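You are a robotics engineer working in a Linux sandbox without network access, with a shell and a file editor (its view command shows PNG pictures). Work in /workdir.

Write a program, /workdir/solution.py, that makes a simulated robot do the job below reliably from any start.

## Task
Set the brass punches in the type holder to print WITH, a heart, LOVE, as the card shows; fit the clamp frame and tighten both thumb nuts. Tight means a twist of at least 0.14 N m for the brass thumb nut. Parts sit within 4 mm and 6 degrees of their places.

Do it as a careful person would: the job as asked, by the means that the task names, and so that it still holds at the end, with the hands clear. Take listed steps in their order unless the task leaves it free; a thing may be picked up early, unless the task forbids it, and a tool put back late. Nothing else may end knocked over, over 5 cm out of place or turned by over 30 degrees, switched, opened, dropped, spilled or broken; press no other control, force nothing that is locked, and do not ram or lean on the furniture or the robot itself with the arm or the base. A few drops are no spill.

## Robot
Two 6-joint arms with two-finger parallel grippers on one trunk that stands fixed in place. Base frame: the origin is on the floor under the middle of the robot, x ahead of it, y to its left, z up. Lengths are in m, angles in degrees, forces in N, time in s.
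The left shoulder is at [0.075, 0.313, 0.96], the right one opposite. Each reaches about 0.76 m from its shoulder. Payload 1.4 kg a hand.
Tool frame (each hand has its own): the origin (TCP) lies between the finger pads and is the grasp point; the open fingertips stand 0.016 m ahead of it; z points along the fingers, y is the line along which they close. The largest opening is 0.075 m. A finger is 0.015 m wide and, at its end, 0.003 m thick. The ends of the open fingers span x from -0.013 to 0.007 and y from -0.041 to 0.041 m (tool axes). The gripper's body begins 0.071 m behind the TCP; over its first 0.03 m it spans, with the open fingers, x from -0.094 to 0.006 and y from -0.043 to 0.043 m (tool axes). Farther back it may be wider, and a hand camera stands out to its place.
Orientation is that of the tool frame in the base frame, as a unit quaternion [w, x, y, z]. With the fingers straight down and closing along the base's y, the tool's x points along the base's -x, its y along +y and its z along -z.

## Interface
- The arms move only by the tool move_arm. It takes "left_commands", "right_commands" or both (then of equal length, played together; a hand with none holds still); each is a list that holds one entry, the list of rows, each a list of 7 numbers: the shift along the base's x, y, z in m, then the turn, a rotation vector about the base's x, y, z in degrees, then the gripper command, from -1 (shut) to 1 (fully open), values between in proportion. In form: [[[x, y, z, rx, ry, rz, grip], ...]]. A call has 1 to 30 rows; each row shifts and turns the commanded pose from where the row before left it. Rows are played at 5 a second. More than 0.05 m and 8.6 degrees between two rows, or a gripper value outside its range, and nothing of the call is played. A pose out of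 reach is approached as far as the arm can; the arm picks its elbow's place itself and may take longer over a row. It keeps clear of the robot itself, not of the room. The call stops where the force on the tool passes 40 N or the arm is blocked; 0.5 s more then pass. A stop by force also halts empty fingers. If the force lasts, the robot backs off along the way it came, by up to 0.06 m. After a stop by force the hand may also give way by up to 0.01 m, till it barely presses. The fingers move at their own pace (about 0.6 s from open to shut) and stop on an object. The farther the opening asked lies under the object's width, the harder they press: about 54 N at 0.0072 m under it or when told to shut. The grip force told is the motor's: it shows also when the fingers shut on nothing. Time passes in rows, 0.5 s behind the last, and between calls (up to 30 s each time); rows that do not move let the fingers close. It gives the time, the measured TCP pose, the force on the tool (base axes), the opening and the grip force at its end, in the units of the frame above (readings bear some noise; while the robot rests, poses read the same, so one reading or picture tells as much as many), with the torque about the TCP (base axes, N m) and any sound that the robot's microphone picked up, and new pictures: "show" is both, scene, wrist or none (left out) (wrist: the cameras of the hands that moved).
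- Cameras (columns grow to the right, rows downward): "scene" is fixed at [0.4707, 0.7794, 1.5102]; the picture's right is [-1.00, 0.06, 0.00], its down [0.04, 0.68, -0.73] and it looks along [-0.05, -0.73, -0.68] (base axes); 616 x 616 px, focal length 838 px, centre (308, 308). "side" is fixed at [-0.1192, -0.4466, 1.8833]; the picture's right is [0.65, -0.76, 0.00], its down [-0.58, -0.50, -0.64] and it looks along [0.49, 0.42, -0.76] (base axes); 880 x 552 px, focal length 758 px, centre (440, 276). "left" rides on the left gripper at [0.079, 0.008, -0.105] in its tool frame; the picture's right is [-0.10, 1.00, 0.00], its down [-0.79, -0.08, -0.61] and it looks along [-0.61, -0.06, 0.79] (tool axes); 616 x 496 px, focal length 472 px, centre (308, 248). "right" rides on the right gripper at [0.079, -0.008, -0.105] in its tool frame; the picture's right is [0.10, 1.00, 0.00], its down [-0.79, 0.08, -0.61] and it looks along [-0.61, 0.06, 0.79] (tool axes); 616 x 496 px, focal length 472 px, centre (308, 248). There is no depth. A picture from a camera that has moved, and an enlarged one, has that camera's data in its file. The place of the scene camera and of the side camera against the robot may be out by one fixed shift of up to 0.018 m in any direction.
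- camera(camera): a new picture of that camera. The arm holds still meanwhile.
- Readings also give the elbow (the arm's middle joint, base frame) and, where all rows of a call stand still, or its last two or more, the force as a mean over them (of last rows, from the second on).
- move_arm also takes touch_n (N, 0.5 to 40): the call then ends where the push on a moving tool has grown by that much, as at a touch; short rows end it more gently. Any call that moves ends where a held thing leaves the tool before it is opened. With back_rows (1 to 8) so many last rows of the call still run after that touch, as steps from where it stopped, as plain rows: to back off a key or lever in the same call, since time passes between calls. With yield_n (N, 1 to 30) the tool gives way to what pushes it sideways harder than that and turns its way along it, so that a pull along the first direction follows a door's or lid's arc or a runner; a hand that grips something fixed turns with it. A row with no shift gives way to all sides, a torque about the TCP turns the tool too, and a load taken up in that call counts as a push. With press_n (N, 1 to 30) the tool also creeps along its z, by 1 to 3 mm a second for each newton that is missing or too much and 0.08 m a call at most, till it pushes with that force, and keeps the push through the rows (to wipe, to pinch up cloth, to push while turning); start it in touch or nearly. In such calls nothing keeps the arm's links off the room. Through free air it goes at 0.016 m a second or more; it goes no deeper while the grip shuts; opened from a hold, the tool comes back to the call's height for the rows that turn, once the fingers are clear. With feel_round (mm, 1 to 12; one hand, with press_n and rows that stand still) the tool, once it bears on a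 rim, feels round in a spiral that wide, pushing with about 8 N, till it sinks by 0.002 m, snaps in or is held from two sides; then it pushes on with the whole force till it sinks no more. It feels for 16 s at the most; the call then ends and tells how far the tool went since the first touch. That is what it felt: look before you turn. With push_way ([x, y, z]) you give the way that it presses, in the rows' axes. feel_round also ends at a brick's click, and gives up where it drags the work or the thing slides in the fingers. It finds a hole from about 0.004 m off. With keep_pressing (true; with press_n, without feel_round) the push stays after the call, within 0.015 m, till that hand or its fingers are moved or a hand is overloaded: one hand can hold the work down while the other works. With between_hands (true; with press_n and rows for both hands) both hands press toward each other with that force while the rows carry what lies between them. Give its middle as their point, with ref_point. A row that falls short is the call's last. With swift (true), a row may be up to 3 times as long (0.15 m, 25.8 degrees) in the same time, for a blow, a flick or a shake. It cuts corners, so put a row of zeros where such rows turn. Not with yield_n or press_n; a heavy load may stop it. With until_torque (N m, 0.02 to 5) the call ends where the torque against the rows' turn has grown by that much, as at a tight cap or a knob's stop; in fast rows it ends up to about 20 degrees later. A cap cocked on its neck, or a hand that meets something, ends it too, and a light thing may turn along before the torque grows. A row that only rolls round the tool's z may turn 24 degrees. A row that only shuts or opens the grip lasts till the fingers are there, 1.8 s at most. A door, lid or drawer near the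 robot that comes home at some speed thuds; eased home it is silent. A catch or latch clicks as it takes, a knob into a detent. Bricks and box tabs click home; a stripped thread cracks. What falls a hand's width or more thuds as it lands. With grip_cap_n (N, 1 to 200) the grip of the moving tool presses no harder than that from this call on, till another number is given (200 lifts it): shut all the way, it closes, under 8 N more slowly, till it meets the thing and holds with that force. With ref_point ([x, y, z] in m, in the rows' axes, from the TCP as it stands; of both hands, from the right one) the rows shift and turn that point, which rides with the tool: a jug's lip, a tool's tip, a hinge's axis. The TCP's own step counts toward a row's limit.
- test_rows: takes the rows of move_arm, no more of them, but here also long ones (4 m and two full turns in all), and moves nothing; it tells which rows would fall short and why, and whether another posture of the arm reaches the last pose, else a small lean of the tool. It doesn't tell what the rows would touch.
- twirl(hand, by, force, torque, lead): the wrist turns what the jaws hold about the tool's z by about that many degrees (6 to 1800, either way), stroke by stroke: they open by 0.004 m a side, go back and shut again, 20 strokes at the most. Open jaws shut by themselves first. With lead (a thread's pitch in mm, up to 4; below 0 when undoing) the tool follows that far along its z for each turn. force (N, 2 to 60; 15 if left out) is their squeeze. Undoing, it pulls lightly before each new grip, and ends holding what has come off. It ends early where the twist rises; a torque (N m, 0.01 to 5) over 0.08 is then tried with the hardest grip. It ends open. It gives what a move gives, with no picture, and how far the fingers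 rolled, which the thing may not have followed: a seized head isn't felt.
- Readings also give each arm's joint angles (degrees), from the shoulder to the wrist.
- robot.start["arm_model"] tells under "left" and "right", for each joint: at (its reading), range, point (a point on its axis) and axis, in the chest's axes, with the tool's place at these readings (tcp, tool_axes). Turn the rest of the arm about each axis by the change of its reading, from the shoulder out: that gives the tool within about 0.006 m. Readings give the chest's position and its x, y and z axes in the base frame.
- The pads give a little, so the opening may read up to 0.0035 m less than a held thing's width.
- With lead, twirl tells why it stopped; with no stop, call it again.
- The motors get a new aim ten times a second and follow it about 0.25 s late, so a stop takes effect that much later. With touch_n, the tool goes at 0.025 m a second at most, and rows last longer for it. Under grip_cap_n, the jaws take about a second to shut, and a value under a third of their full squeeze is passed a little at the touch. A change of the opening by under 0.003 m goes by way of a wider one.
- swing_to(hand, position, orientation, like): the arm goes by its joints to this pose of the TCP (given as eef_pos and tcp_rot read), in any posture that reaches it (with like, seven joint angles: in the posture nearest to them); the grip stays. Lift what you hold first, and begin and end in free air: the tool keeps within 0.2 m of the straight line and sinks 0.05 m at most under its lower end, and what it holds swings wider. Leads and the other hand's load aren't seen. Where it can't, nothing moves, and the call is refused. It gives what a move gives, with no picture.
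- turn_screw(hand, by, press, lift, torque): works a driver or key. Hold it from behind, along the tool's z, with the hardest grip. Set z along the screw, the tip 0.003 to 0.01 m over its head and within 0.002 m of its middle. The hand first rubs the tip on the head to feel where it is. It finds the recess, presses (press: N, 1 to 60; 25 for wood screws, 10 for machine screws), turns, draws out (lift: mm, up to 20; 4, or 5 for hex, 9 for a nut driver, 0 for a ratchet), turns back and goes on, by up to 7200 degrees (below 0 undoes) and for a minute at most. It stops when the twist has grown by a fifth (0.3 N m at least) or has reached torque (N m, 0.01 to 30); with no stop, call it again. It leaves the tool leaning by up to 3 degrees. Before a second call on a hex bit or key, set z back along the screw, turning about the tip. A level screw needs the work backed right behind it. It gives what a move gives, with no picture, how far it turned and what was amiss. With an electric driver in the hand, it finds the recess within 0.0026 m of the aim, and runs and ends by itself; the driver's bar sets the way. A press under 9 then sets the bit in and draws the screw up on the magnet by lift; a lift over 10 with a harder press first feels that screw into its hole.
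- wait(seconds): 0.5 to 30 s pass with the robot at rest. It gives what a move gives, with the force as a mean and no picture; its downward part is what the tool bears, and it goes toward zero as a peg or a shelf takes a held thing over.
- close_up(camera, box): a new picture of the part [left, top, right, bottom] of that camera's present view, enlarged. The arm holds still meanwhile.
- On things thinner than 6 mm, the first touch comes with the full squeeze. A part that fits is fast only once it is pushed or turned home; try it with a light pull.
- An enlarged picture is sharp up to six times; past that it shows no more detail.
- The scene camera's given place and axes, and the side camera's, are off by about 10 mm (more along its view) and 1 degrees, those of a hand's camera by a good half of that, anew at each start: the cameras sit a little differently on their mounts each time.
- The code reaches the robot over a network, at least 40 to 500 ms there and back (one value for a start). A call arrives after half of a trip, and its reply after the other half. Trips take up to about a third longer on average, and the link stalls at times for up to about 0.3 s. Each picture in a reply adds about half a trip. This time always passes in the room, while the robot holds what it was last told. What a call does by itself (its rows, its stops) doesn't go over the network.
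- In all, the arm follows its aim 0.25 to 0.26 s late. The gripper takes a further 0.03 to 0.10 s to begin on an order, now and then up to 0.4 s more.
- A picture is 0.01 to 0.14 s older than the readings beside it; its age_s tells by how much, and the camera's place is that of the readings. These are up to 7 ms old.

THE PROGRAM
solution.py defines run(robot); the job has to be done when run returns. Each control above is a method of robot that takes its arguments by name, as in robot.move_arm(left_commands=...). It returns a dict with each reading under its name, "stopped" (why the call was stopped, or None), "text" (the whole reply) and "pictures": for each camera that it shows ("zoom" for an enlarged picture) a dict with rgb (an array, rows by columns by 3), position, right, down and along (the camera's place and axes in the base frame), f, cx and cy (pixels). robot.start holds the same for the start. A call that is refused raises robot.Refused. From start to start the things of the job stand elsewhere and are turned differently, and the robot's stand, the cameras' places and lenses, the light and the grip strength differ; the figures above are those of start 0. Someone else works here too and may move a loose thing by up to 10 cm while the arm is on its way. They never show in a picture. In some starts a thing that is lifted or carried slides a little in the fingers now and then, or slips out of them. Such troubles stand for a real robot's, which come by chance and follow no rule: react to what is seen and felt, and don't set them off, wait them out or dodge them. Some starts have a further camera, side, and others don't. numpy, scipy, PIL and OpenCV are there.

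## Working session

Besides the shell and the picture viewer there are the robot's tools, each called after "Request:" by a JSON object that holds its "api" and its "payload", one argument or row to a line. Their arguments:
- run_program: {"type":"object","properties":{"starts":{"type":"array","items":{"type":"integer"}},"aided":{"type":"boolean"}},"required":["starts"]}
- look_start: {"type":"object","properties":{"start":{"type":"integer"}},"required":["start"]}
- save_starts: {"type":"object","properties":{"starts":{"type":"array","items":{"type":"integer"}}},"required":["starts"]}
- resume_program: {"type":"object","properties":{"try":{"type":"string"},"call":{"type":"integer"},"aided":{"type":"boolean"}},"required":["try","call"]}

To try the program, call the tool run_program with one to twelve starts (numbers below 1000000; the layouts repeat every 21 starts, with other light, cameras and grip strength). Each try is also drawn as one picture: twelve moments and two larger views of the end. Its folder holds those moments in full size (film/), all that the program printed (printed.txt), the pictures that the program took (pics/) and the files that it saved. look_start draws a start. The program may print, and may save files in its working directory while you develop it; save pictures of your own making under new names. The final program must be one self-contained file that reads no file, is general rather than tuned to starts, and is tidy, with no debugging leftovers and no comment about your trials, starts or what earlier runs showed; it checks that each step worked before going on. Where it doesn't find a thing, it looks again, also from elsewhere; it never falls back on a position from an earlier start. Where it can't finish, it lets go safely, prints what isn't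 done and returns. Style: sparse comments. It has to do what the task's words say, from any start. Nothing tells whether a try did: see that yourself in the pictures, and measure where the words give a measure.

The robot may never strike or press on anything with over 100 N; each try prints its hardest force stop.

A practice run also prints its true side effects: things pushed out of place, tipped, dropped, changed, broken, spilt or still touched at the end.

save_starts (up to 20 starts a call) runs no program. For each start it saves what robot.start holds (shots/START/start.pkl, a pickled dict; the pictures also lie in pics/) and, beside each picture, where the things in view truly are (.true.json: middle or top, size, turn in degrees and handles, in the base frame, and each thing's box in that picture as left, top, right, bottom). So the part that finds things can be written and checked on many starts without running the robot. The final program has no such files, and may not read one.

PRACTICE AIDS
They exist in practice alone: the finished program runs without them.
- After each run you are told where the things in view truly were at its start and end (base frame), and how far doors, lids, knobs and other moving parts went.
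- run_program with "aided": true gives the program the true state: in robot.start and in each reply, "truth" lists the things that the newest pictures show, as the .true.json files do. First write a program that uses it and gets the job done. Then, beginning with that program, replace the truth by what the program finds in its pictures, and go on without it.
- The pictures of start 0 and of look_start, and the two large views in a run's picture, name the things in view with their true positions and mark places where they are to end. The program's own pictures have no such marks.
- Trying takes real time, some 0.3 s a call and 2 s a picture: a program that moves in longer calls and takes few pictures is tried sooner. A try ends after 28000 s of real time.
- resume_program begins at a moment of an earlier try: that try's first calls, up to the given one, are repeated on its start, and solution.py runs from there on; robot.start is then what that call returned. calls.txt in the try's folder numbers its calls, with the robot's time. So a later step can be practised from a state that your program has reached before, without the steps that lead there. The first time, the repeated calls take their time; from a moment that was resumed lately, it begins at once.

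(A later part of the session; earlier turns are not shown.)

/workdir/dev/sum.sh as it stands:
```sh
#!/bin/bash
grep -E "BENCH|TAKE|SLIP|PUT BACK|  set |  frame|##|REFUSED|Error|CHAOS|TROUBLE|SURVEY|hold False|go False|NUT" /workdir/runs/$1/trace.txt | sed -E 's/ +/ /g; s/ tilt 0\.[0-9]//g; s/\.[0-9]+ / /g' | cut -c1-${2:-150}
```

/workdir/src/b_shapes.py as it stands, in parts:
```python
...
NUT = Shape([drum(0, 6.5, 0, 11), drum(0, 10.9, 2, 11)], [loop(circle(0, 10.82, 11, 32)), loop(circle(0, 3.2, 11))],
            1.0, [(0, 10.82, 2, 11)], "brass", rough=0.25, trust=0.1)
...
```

```bash
cd /workdir; cat > dev/st.sh <<'E'
#!/bin/bash
for f in /workdir/runs/$1_start*/trace.txt; do s=${f#*start}; echo "${s%/*}: NOTTAKEN $(grep -c 'NOT TAKEN' $f) takes $(grep -c ' TAKE ' $f) putback $(grep -c 'PUT BACK' $f) slip $(grep -c SLIPPED $f) survey $(grep -c SURVEY $f) trouble $(grep -c TROUBLE $f) failed $(grep -c FAILED $f) holdF $(grep -c 'hold False' $f) goF $(grep -c 'go False' $f) strokes $(grep -c ' NUT ' $f) nutmiss $(grep ' NUT ' $f | grep -c '20 False') pushes $(grep -c ' push ' $f)"; done
E
chmod +x dev/st.sh; dev/st.sh 032; for s in 24 29 31; do echo == $s; dev/sum.sh 032_start$s 140 | grep -v "torque" | awk '/frame True/{f=1} f' | grep -v NUT | head -8; done
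```

```text
1022: NOTTAKEN 1 takes 9 putback 0 slip 2 survey 21 trouble 7 failed 0 holdF 0 goF 0 strokes 0 nutmiss 0 pushes 12
1023: NOTTAKEN 4 takes 24 putback 0 slip 3 survey 22 trouble 8 failed 0 holdF 0 goF 3 strokes 0 nutmiss 0 pushes 41
1026: NOTTAKEN 0 takes 1 putback 0 slip 1 survey 20 trouble 6 failed 0 holdF 0 goF 1 strokes 0 nutmiss 0 pushes 1
21: NOTTAKEN 2 takes 26 putback 0 slip 0 survey 1 trouble 0 failed 0 holdF 1 goF 1 strokes 24 nutmiss 0 pushes 60
24: NOTTAKEN 1 takes 28 putback 5 slip 0 survey 1 trouble 0 failed 6 holdF 1 goF 1 strokes 24 nutmiss 0 pushes 188
26: NOTTAKEN 17 takes 40 putback 0 slip 0 survey 2 trouble 0 failed 0 holdF 1 goF 11 strokes 23 nutmiss 0 pushes 68
28: NOTTAKEN 4 takes 26 putback 0 slip 1 survey 1 trouble 1 failed 0 holdF 0 goF 0 strokes 22 nutmiss 0 pushes 54
29: NOTTAKEN 1 takes 259 putback 233 slip 0 survey 1 trouble 1 failed 0 holdF 3 goF 0 strokes 0 nutmiss 0 pushes 307
31: NOTTAKEN 0 takes 33 putback 10 slip 0 survey 1 trouble 0 failed 1 holdF 0 goF 0 strokes 24 nutmiss 0 pushes 377
32: NOTTAKEN 1 takes 23 putback 0 slip 0 survey 1 trouble 0 failed 0 holdF 0 goF 1 strokes 23 nutmiss 0 pushes 64
34: NOTTAKEN 4 takes 25 putback 0 slip 0 survey 3 trouble 0 failed 0 holdF 0 goF 0 strokes 23 nutmiss 0 pushes 65
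38: NOTTAKEN 2 takes 25 putback 0 slip 2 survey 1 trouble 2 failed 0 holdF 0 goF 1 strokes 23 nutmiss 0 pushes 59
== 24
1090 p142 1666 frame True [-0 0 15.7] yaw -0 0.95
1090 p142 1666 TAKE nut [ 495 -243 760. ] yaw 0 right lean 0 slant 0 w21 sp34 k32 c0 
1116 p145 1711 TAKE nut [ 492 -292 760. ] yaw -90 right lean 0 slant 0 w21 sp34 k62 c0 
== 29
486 p110 837 frame True [-0 0 14.9] yaw -0 0.89
486 p110 837 TAKE nut [550 14 760. ] yaw 0 left lean 24 slant 0 w21 sp34 k100 c0 -> [459. -17. 760.] yaw 0.0
501 p113 862 TAKE nut [ 345 -232 760. ] yaw 0 right lean 0 slant 0 w21 sp34 k2 c0 
524 p116 902 TAKE nut [460 -17. 760. ] yaw 0 right lean 0 slant 0 w21 sp34 k44 c0 
533 p118 918 PUT BACK
540 p120 930 TAKE nut [461 -16 760. ] yaw 0 right lean 0 slant 0 w21 sp34 k92 c0 
553 p122 953 PUT BACK
560 p124 964 TAKE nut [462 -14 760. ] yaw 0 right lean 0 slant 0 w21 sp34 k38 c0 
== 31
677 p120 1031 frame True [-0 -0 16.1] yaw -0 0.89
677 p120 1031 TAKE nut [ 386 -274 760. ] yaw 0 right lean 0 slant 0 w21 sp34 k2 c0 
799 p127 1214 PUT BACK
806 p129 1226 TAKE nut [ 388 -275. 760. ] yaw 0 right lean 0 slant 0 w21 sp34 k14 c0 
930 p136 1407 PUT BACK
938 p138 1421 TAKE nut [ 388 -275 760. ] yaw 0 right lean 0 slant 0 w21 sp34 k20 c0 
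1078 p145 1627 PUT BACK
1085 p147 1640 TAKE nut [ 388 -277 760. ] yaw 1 right lean 0 slant 0 w21 sp34 k32 c0 
```

```bash
cd /workdir && ls && wc -l src/*.py
```

```text
bak
bk.sh
dev
mk.sh
mont.py
pics
runs
shots
solution.py
src
start0
tools_list.py
v
  127 src/a_geom.py
  211 src/b_shapes.py
  312 src/c_view.py
  137 src/d_map.py
  137 src/e_arm.py
  313 src/f_world.py
  266 src/g_plan.py
  483 src/h_job.py
 1986 total
```

```bash
cd /workdir && cat src/h_job.py
```

```text
# ---------------------------------------------------------------- the job

SNUG, TIGHT = 0.17, 0.22
NUT_GRIP, THREAD_START, PITCH = tips_at(0, 0, 3, 0), 27.5, 1.0
SWINGS = [shift(x) @ about(0.011 * Z, turn(Y, angle)) for angle, x in grid([0, -10, 10, -22, 22], [0, -0.002, 0.002])]
ASIDE = np.r_[np.zeros((2, 2)), circle(0, 1, 0, 6)[[0, 3, 1, 4, 2, 5], :2]] * MM
FACE, HOLES = 0.024 * Z, A([-STUD * X, STUD * X]) * MM


def seated(seat, goal):
    off = abs(apply(seat, FACE) - apply(goal, FACE))
    return (off < A([4, 1.8, 2.8]) * MM).all() and norm(rotvec(seat @ inv(goal))) < 12


class Job:
    def __init__(self, robot):
        self.robot, self.world = robot, World(robot)
        self.map, self.planner, self.right = self.world.map, Planner(self.world), self.world.arms["right"]
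        self.row, self.seats, self.nuts, self.origin = [], [], {}, None
        self.twists, self.misses = collections.Counter(), collections.Counter()

    def loose(self, shape):
        """The loose things that are, or may be, of a shape; the likeliest first."""
        known = self.world.get(shape)
        if known or shape.radius > 0.03:
            return [known] * bool(known)
        maybe = [t for t in self.map.things if t.shape is shape or (shape.glyph and t.shape.glyph and not t.named)]
        return sorted(maybe, key=lambda t: abs(width_of(t.shape) - width_of(shape)) + 0.0005 * t.moves)

    def find(self, shape):
        for _ in range(3):
            if not self.loose(shape):
                self.world.survey(lambda: self.loose(shape))
        if not self.loose(shape):
            raise Trouble("a part is nowhere to be seen")
        return self.loose(shape)[0]

    def look(self, arm, thing):
        """Measures a thing afresh with a hand's camera; gives the view, or None if it does not show there."""
        if thing not in self.map.things:
            return None
        self.map.loosen(thing, [0.002, 0.002, 0.0003, 0, 0, 0.0005 / thing.shape.radius])
        view = self.world.scan(arm.side, thing.middle, 0.05)
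        return view if thing in view.seen else None

    def look_again(self, arm, thing):
        """Looks from higher up, and for a thing that does not show there, all round."""
        arm.travel(arm.within_reach([shift(z=0.05) @ arm.pose], 1)[0])
        view = self.look(arm, thing)
        if not view:
            self.map.remove(thing)
            self.world.scan(arm.side)
        return view

    def check_hold(self, arm, view):
        """Measures how the held thing sits in the fingers; tells whether it could."""
        tool, down = self.world.aim(view).hand.T, -self.origin.release[2, :3]
        slid = [tool @ swing @ arm.in_hand @ pose(sag * MM * down) for swing in SWINGS for sag in range(0, 16, 3)]
        for freedom in (PINCHED, LOOSE):
            T = self.world.measure(view, arm.held, slid, freedom, tool[:3, :3])
            if T is not None:
                arm.in_hand = inv(tool) @ T
                return True
        return False

    # ------------------------------------------------------------ picking up and setting down

    def take(self, thing, plan):
        arm, grasp = plan.arm, plan.grasp
        back, failure = shift(z=-HOVER * (1 if small(thing) else 1.5)), (thing, arm, grasp.kind)
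        self.planner.failures[failure] += 0.02
        arm.asked = plan.spread if small(thing) else 0.075
        arm.travel(thing.T @ grasp.pick @ back)
        if not self.look(arm, thing):
            self.planner.failures[failure] += 0.4
            self.look_again(arm, thing)
            return False
        goal, arm.asked = thing.T @ grasp.pick, plan.spread
        off = between(arm.pose, goal @ back)
        if norm(off[:3]) > 0.008 or norm(off[3:]) > 0.1 or arm.reach(goal) < -3 or np.isinf(
                self.planner.crowding(thing, goal, grasp.width, plan.spread, 0.0005)):
            return False
        leeway = 1 + 1.5 * arm.stretch(goal)
        if arm.go(goal @ shift(z=-0.028), within=1.5 * leeway) and arm.go(goal, within=leeway * A([0.8, 1, 0.7])):
            if thing.shape is STRAY_FRAME:
                arm.push(-0.0015 * Z)
            arm.grip(0)
            if max(0.003, grasp.width - 0.006) < arm.opening < grasp.width + 0.009:
                self.map.remove(thing)
                self.origin = plan._replace(release=arm.pose @ inv(grasp.hold))
                arm.held, arm.in_hand, arm.least = thing, inv(grasp.hold), max(0.002, grasp.width - 0.0075)
                arm.push(0.028 * Z, step=0.007)
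                arm.ahead = STILL
                return True
            arm.grip(plan.spread)
        self.planner.failures[failure] += 0.5
        arm.go(goal @ back)
        return False

    def let_go(self, arm, gap=0.01):
        thing, arm.held = arm.held, None
        thing.T = arm.pose @ arm.in_hand
        arm.grip(min(0.075, arm.opening + 0.002 + gap))
        arm.go(arm.pose @ shift(z=-HOVER), step=0.008)
        return thing

    def set_down(self, plan, floor=TABLE):
        arm, thing = plan.arm, plan.arm.held
        arm.travel(shift(z=0.035) @ plan.release @ plan.grasp.hold)
        view = self.world.scan(arm.side, apply(plan.release, thing.shape.middle), 0.05)
        self.check_hold(arm, view)
        tools = [plan.release @ inv(arm.in_hand), plan.release @ plan.grasp.hold]
        tools = [grounded(thing.shape, tool @ arm.in_hand, floor - 0.0003) @ inv(arm.in_hand) for tool in tools]
        tool = tools[int(np.isinf(strain(arm, shift(z=0.002) @ tools[0])))]
        arm.go(shift(z=0.01) @ tool, within=3)
        arm.go(tool, 0.004, (3, 3, 1), 2)
        T = self.let_go(arm).T
        self.map.put(thing, flat(*T[:2, 3], heading(T[:3, 0]), floor) if tilt(T) < 45 else T)
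        self.look(arm, thing)

    def put_back(self):
        corners = apply(self.origin.release, self.origin.arm.held.shape.corners)
        self.set_down(self.origin, max(TABLE, corners[:, 2].min()))

    def shuttle(self, thing):
        """Brings a small thing a step nearer to being fitted; if it is hemmed in, a neighbour goes first."""
        spares = [shape for name, shape in PUNCHES.items() if name not in ROW]
        others = [t for t in self.map.things if small(t) and t is not thing and t.moves < 6
                  and not (t.named and t.shape in spares) and norm(t.middle - thing.middle) < 0.16]
        for each in [thing] + sorted(others, key=lambda t: norm(t.middle - thing.middle) + 0.1 * t.moves):
            plan = each.moves < 9 and self.planner.shuttle(each)
            if plan:
                if self.take(each, plan):
                    each.moves += 1
                    self.set_down(plan)
                return
        raise Trouble("a part cannot be taken where it lies")

    def fetch(self, thing):
        """Takes a small thing as it is needed for fitting, or works toward that; tells whether it is in the hand."""
        ready = tilt(thing.T) < 14 and (thing.named or thing.shape is NUT)
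        plans = self.planner.holds(self.right, thing, fitting_grasps(thing.shape)) if ready else []
        if plans and plans[0].cost < 1:
            return self.take(thing, plans[0])
        self.shuttle(thing)
        return False

    # ------------------------------------------------------------ the steps

    def bring_holder(self, holder):
        planner = self.planner
        loose, (crowded,) = planner.in_the_way(planner.bench.T[None])
        if crowded.any():
            return self.shuttle(loose[crowded.argmax()])
        plan = planner.transfer(holder, planner.bench.T)
        if not plan:
            raise Trouble("the holder cannot be brought within reach")
        if self.take(holder, plan):
            self.set_down(plan)

    def read_seat(self, view, holder, punch):
        """Where a punch of the row sits as a view shows it, or None if it is not seated there."""
        T, goal = self.world.measure(self.world.aim(view), punch), self.world.fitted[punch]
        if T is None or not seated(inv(holder.T) @ T, goal):
            return None
        face = view.on_plane(view.project(apply(T, FACE)), apply(punch.T, FACE)[2])
        return shift(apply(inv(holder.T), face)[0] - goal[0, 3]) @ goal

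    def sight(self, arm, holder):
        """Measures the holder, the end of its row and the held part in one view; tells whether the holder is there."""
        view = self.look(arm, holder)
        if view:
            self.check_hold(arm, view)
            for punch in self.row[-1:] * (holder.shape is HOLDER):
                seat = self.read_seat(view, holder, punch)
                if seat is not None:
                    self.world.fitted[punch] = seat
        return bool(view)

    @staticmethod
    def seat(arm, holder, goal, rim, spread):
        """Lowers the held part past a rim onto a pose in the holder; if it lands on the rim, it is tried beside."""
        height = lambda: (inv(holder.T) @ arm.pose @ arm.in_hand - goal)[2, 3]
        for aside in ASIDE * spread:
            arm.go(holder.T @ shift(*aside, rim + 0.002) @ goal @ inv(arm.in_hand), 0.005, (0.6, 0.45, 1.3))
            for _ in range(2):
                arm.push(-(height() + 0.0005) * Z)
                if height() < 0.0015 or arm.force[2] > 6:
                    break
            if height() < 0.45 * rim:
                return True
        return False

    def set_punch(self, punch, holder):
        arm, fitted, width = self.right, self.world.fitted, width_of(punch.shape)
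        flip = turn(Z, 0 if arm.in_hand[0, 0] > 0 else 180)
        gap = 0.0022 if len(self.row) < len(ROW) - 1 else 0.0013

        def goal(back, up=0.0):
            end = fitted[self.row[-1]][0, 3] - width_of(self.row[-1].shape) / 2 if self.row else POCKET_END * MM
            return shift(end - width / 2 - back, 0, POCKET_FLOOR * MM + up) @ flip

        tool = lambda back, up: holder.T @ goal(back, up) @ inv(arm.in_hand)
        arm.travel(tool(0.005, 0.034))
        for _ in range(2):
            if not self.sight(arm, holder) or arm.reach(tool(0, 0)) < -2 or tilt(tool(0, 0)) < 160:
                break
            arm.go(tool(0.005, 0.028), within=1.5)
            arm.go(tool(gap + 0.0015, 0.009), within=2)
            self.sight(arm, holder)
            if self.seat(arm, holder, goal(gap), 0.0056, (0.5, 0.8)):
                self.pack(arm, holder, goal(0))
                self.let_go(arm, 0.008)
                return self.confirm_punch(punch, holder, goal(0))
            arm.go(tool(0.005, 0.034))
        self.put_back()

    @staticmethod
    def pack(arm, holder, goal):
        """Slides the held punch up to its neighbour, and so closes the row."""
        lack = lambda: goal[0, 3] - (inv(holder.T) @ arm.pose @ arm.in_hand)[0, 3]
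        arm.push(0.001 * Z + (np.clip(lack(), 0, 0.004) + 0.003) * holder.T[:3, 0], step=0.0015)
        for _ in range(2):
            if lack() > -0.0005:
                arm.push(0.0015 * holder.T[:3, 0])

    def confirm_punch(self, punch, holder, goal):
        """Adds a punch to the row if it shows seated; if not, it counts as loose again."""
        arm, fitted = self.right, self.world.fitted
        fitted[punch] = goal
        for _ in range(2):
            view = self.look(arm, holder)
            seat = view and self.read_seat(view, holder, punch)
            if seat is not None:
                fitted[punch] = seat
                return self.row.append(punch)
            arm.travel(shift(z=0.02) @ arm.pose)
        self.map.put(punch, holder.T @ fitted.pop(punch))
        if not self.look(arm, punch):
            self.look_again(arm, punch)

    def check_row(self, holder):
        """Reads the whole row over; from a punch that is amiss on, it has to be set anew."""
        world, found = self.world, {}
        for x, y, z in ((25, 0, 70), (-35, 0, 70), (0, 8, 85), (-50, -8, 60), (35, -8, 60)):
            self.right.travel(holder.T @ tips_at(x, y, z, 180))
            view = self.look(self.right, holder)
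            for punch in (p for p in self.row if view and p not in found and view.inside(p.middle, 70)):
                seat = self.read_seat(view, holder, punch)
                if seat is not None:
                    found[punch] = seat
            if len(found) == len(ROW):
                self.seats, world.fitted = [(punch.shape, found[punch]) for punch in self.row], {}
                holder.shape = world.base = holder_shape(self.seats, kind=HOLDER)
                return
        if not view:
            return self.look_again(self.right, holder)
        while any(punch not in found for punch in self.row):
            punch = self.row.pop()
            self.map.put(punch, holder.T @ world.fitted.pop(punch))
        world.scan("right")

    def fit_frame(self, frame, holder):
        seat = shift(z=FRAME_SEAT * MM)
        plan = self.planner.transfer(frame, holder.T @ shift(z=0.004) @ seat)
        if not plan:
            raise Trouble("the frame cannot be brought onto the holder")
        if not self.take(frame, plan):
            return
        arm = plan.arm
        tool = lambda up: holder.T @ shift(z=up) @ seat @ inv(arm.in_hand)
        arm.travel(tool(0.04))
        for _ in range(2):
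            if not self.sight(arm, holder):
                break
            arm.go(tool(0.026), within=1.5)
            self.sight(arm, holder)
            arm.go(tool(0.0205), within=(1.2, 0.7, 1.5))
            if self.seat(arm, holder, shift(z=0.007) @ seat, 0.007, (1.6, 0.7)):
                arm.push(-(arm.pose - tool(0.001))[2, 3] * Z)
                self.let_go(arm, 0.012)
                return self.confirm_frame(arm, frame, holder)
            arm.go(tool(0.035))
        self.put_back()

    def confirm_frame(self, arm, frame, holder):
        world = self.world
        view = self.look(arm, holder) or world.view(arm.side)
        frame.T = holder.T @ shift(z=FRAME_SEAT * MM)
        raised = [frame.T @ shift(z=z) @ turn(Y, pitch) for z, pitch in ((0.007, 4), (0.007, -4), (0.015, 0))]
        for freedom in (ROCKING, LOOSE):
            T = world.measure(view, frame, raised, freedom, holder.T[:3, :3])
            if T is not None:
                if norm(apply(T, HOLES) - apply(frame.T, HOLES), axis=1).max() < 0.0045:
                    world.clamped = True
                    holder.shape = world.base = holder_shape(self.seats, True, HOLDER)
                else:
                    frame.shape, frame.floor = STRAY_FRAME, None
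                    self.map.put(frame, T)
                return

    # ------------------------------------------------------------ the nuts

    def stroke(self, holder, stud, height):
        """A nut's poses along the longest turn that the hand can give it on a stud."""
        at = lambda angles: holder.T @ shift(stud * MM, 0, height * MM) @ turn(Z, -angles)
        angles = np.arange(0, 720, 3)
        tools = at(angles) @ NUT_GRIP
        free = np.minimum(self.right.reach(tools), self.right.reach(tools @ shift(z=-HOVER))) > 5
        free &= self.world.room_for_hand(tools, 0.034) > -0.005
        best = max(np.split(angles, np.flatnonzero(~free)), key=len)[1:]
        if len(best) < 15:
            raise Trouble("there is no room to turn a nut")
        best = np.linspace(best[0], best[-1], len(best) // 4 + 2)
        return pose(np.outer(best[0] - best, Z) * PITCH * MM / 360) @ at(best)

    def mount(self, nut, stud):
        self.map.remove(nut)
        self.nuts[stud], self.twists[stud], self.misses[stud] = nut, 0, 0
        self.world.fitted[nut] = shift(stud * MM, 0, THREAD_START * MM)

    def bring_nut(self, nut, holder):
        free = [stud for stud in (STUD, -STUD) if stud not in self.nuts]
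        for stud in free:
            if norm(place(inv(holder.T) @ nut.T)[:2] - [stud * MM, 0]) < 0.004 and tilt(nut.T) < 10:
                return self.mount(nut, stud)
        if self.fetch(nut):
            self.start_nut(nut, holder, free[0])

    def start_nut(self, nut, holder, stud):
        """Sets the held nut on a stud and turns it, till a light pull shows that the thread has it."""
        arm = self.right

        def poses(up):
            way = self.stroke(holder, stud, THREAD_START + up) @ turn(Z, heading((NUT_GRIP @ arm.in_hand)[:3, 0]))
            return way[len(way) // 2 - 1:]

        for _ in range(3):
            arm.travel(poses(24)[0] @ inv(arm.in_hand))
            if not self.sight(arm, holder) or tilt(arm.in_hand) < 165:
                break
            arm.go(poses(9)[0] @ inv(arm.in_hand), within=1.5)
            self.sight(arm, holder)
            self.seat(arm, holder, inv(holder.T) @ poses(-1)[0], 0.0035, 1.8)
            arm.follow(poses(-2)[1:] @ inv(arm.in_hand), until_torque=TIGHT)
            low = arm.pose
            arm.follow([shift(z=0.007) @ low], 0.003)
            if (arm.pose - low)[2, 3] / MM + arm.force[2] / 2 < -0.5:
                arm.follow([low], 0.003)
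                self.let_go(arm, 0.012)
                return self.mount(nut, stud)
            arm.go(shift(z=0.02) @ low)
        self.put_back()

    def sight_nut(self, holder, stud):
        """Measures a nut on its stud, and by it the holder if too little of that shows; tells whether it is there."""
        world, nut = self.world, self.nuts[stud]
        self.map.loosen(holder, [0.002, 0.002, 0, 0, 0, 0.01])
        view = world.view("right")
        seen = world.track(view, holder)
        fit = refit(world.aim(view), NUT, [nut.T], 0.008, nut, A([0.003, 0.003, 0.002, 0.02, 0.02, 0.02]))
        if fit.support < 0.55:
            return False
        off = place(fit.T) - place(nut.T)
        if not seen:
            holder.T = shift(*off[:2]) @ holder.T
        world.fitted[nut][2, 3] = np.clip(world.fitted[nut][2, 3] + off[2], NUT_SEAT * MM, STUD_TOP * MM)
        return True

    def turn_nut(self, holder, stud):
        """Gives a nut one stroke: briskly while it runs down, and once it bears, slowly till it is tight."""
        arm, snug = self.right, self.twists[stud] > 0
        tools = lambda: np.array_split(self.stroke(holder, stud, NUT_SEAT) @ NUT_GRIP, 1 + 2 * snug)[int(snug)]
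        arm.asked = 0.034
        arm.travel(tools()[0] @ shift(z=-HOVER))
        if not self.sight_nut(holder, stud):
            self.misses[stud] += 1
            self.look_again(arm, holder)
            if self.misses[stud] > 2:
                del self.world.fitted[self.nuts.pop(stud)]
            return
        way, stopped = tools(), None
        if arm.go(way[0] @ shift(z=-0.02), within=2) and arm.go(way[0], within=(0.8, 1.2, 1.2), tries=3):
            arm.grip(0)
            if abs(arm.opening - 0.021) < 0.003:
                reply = arm.follow(way[1:], spin=2 if snug else 13, until_torque=TIGHT if snug else SNUG)
                self.misses[stud], stopped = 0, reply["stopped"]
            arm.grip(0.034)
        arm.go(arm.pose @ shift(z=-HOVER))
        bears = stopped and "torque" in stopped and self.world.fitted[self.nuts[stud]][2, 3] < (NUT_SEAT + 3.5) * MM
        self.twists[stud] = self.twists[stud] + 1 if bears else 0

    def step(self):
        """Does the next thing that is needed; tells whether there was any."""
        world, planner = self.world, self.planner
        holder = self.find(HOLDER)
        off_bench = lambda: not planner.bench or gap_between(HOLDER, holder.T, planner.bench.T) > 0.015
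        if off_bench():
            if not world.clamped:
                self.find(FRAME)
            planner.choose_bench()
        if off_bench():
            self.bring_holder(holder)
        elif len(self.row) < len(ROW):
            punch = self.find(PUNCHES[ROW[len(self.row)]])
            if self.fetch(punch):
                self.set_punch(punch, holder)
        elif holder.shape is HOLDER:
            self.check_row(holder)
        elif not world.clamped:
            self.fit_frame(self.find(FRAME), holder)
        elif len(self.nuts) < 2:
            self.bring_nut(self.find(NUT), holder)
        elif min(self.twists[stud] for stud in self.nuts) < 3:
            self.turn_nut(holder, min(self.nuts, key=lambda stud: self.twists[stud]))
        else:
            return False
        return True

    def recover(self, arm):
        """Frees a hand after a mishap: what it still holds goes back, what it lost is looked for."""
        if arm.opening > arm.least:
            return self.put_back()
        thing, arm.held, holder = arm.held, None, self.world.holder
        arm.go(arm.within_reach([shift(z=0.04) @ arm.pose], 1)[0])
        arm.grip(0.075)
        if thing.shape.kind is FRAME and holder and holder.distance(place(arm.pose) * [1, 1, 0] + TABLE * Z) < 0.02:
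            self.confirm_frame(arm, thing, holder)
        self.world.scan(arm.side)

    def begin(self):
        for arm in self.world.arms.values():
            self.world.calibrate(arm)
        views = self.world.survey()
        if not self.world.complete():
            views += self.world.survey(self.world.complete)
        self.world.chart_table(views)

    def work(self, more=lambda: True):
        troubles, surveyed = 0, 0
        for _ in range(260):
            try:
                for arm in self.world.arms.values():
                    if arm.held:
                        self.recover(arm)
                if surveyed < troubles:
                    surveyed = troubles
                    self.world.survey()
                if not more() or not self.step():
                    return
            except Slipped:
                pass
            except (Trouble, self.robot.Refused):
                troubles += 1
                if troubles > 4:
                    raise
        raise Trouble("too many tries came to nothing")

    def undone(self):
        punches = ["the punches " + " ".join(ROW[len(self.row):])] * (len(self.row) < len(ROW))
        loose = 2 - sum(self.twists[stud] > 0 for stud in self.nuts)
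        return punches + ["the clamp frame"] * (not self.world.clamped) + ["%d of the nuts" % loose] * (loose > 0)

    def withdraw(self):
        for arm in self.world.arms.values():
            with contextlib.suppress(Trouble, self.robot.Refused):
                if arm.held:
                    self.recover(arm)
            with contextlib.suppress(Trouble, self.robot.Refused):
                if arm.held:
                    self.let_go(arm)
                arm.travel(arm.home)


def run(robot):
    job = Job(robot)
    try:
        job.begin()
        job.work()
    except (Trouble, robot.Refused) as trouble:
        print("Stopped: %s." % trouble)
    job.withdraw()
    print("Not done: %s." % ", ".join(job.undone()) if job.undone() else "The type is set and both nuts are tight.")
```

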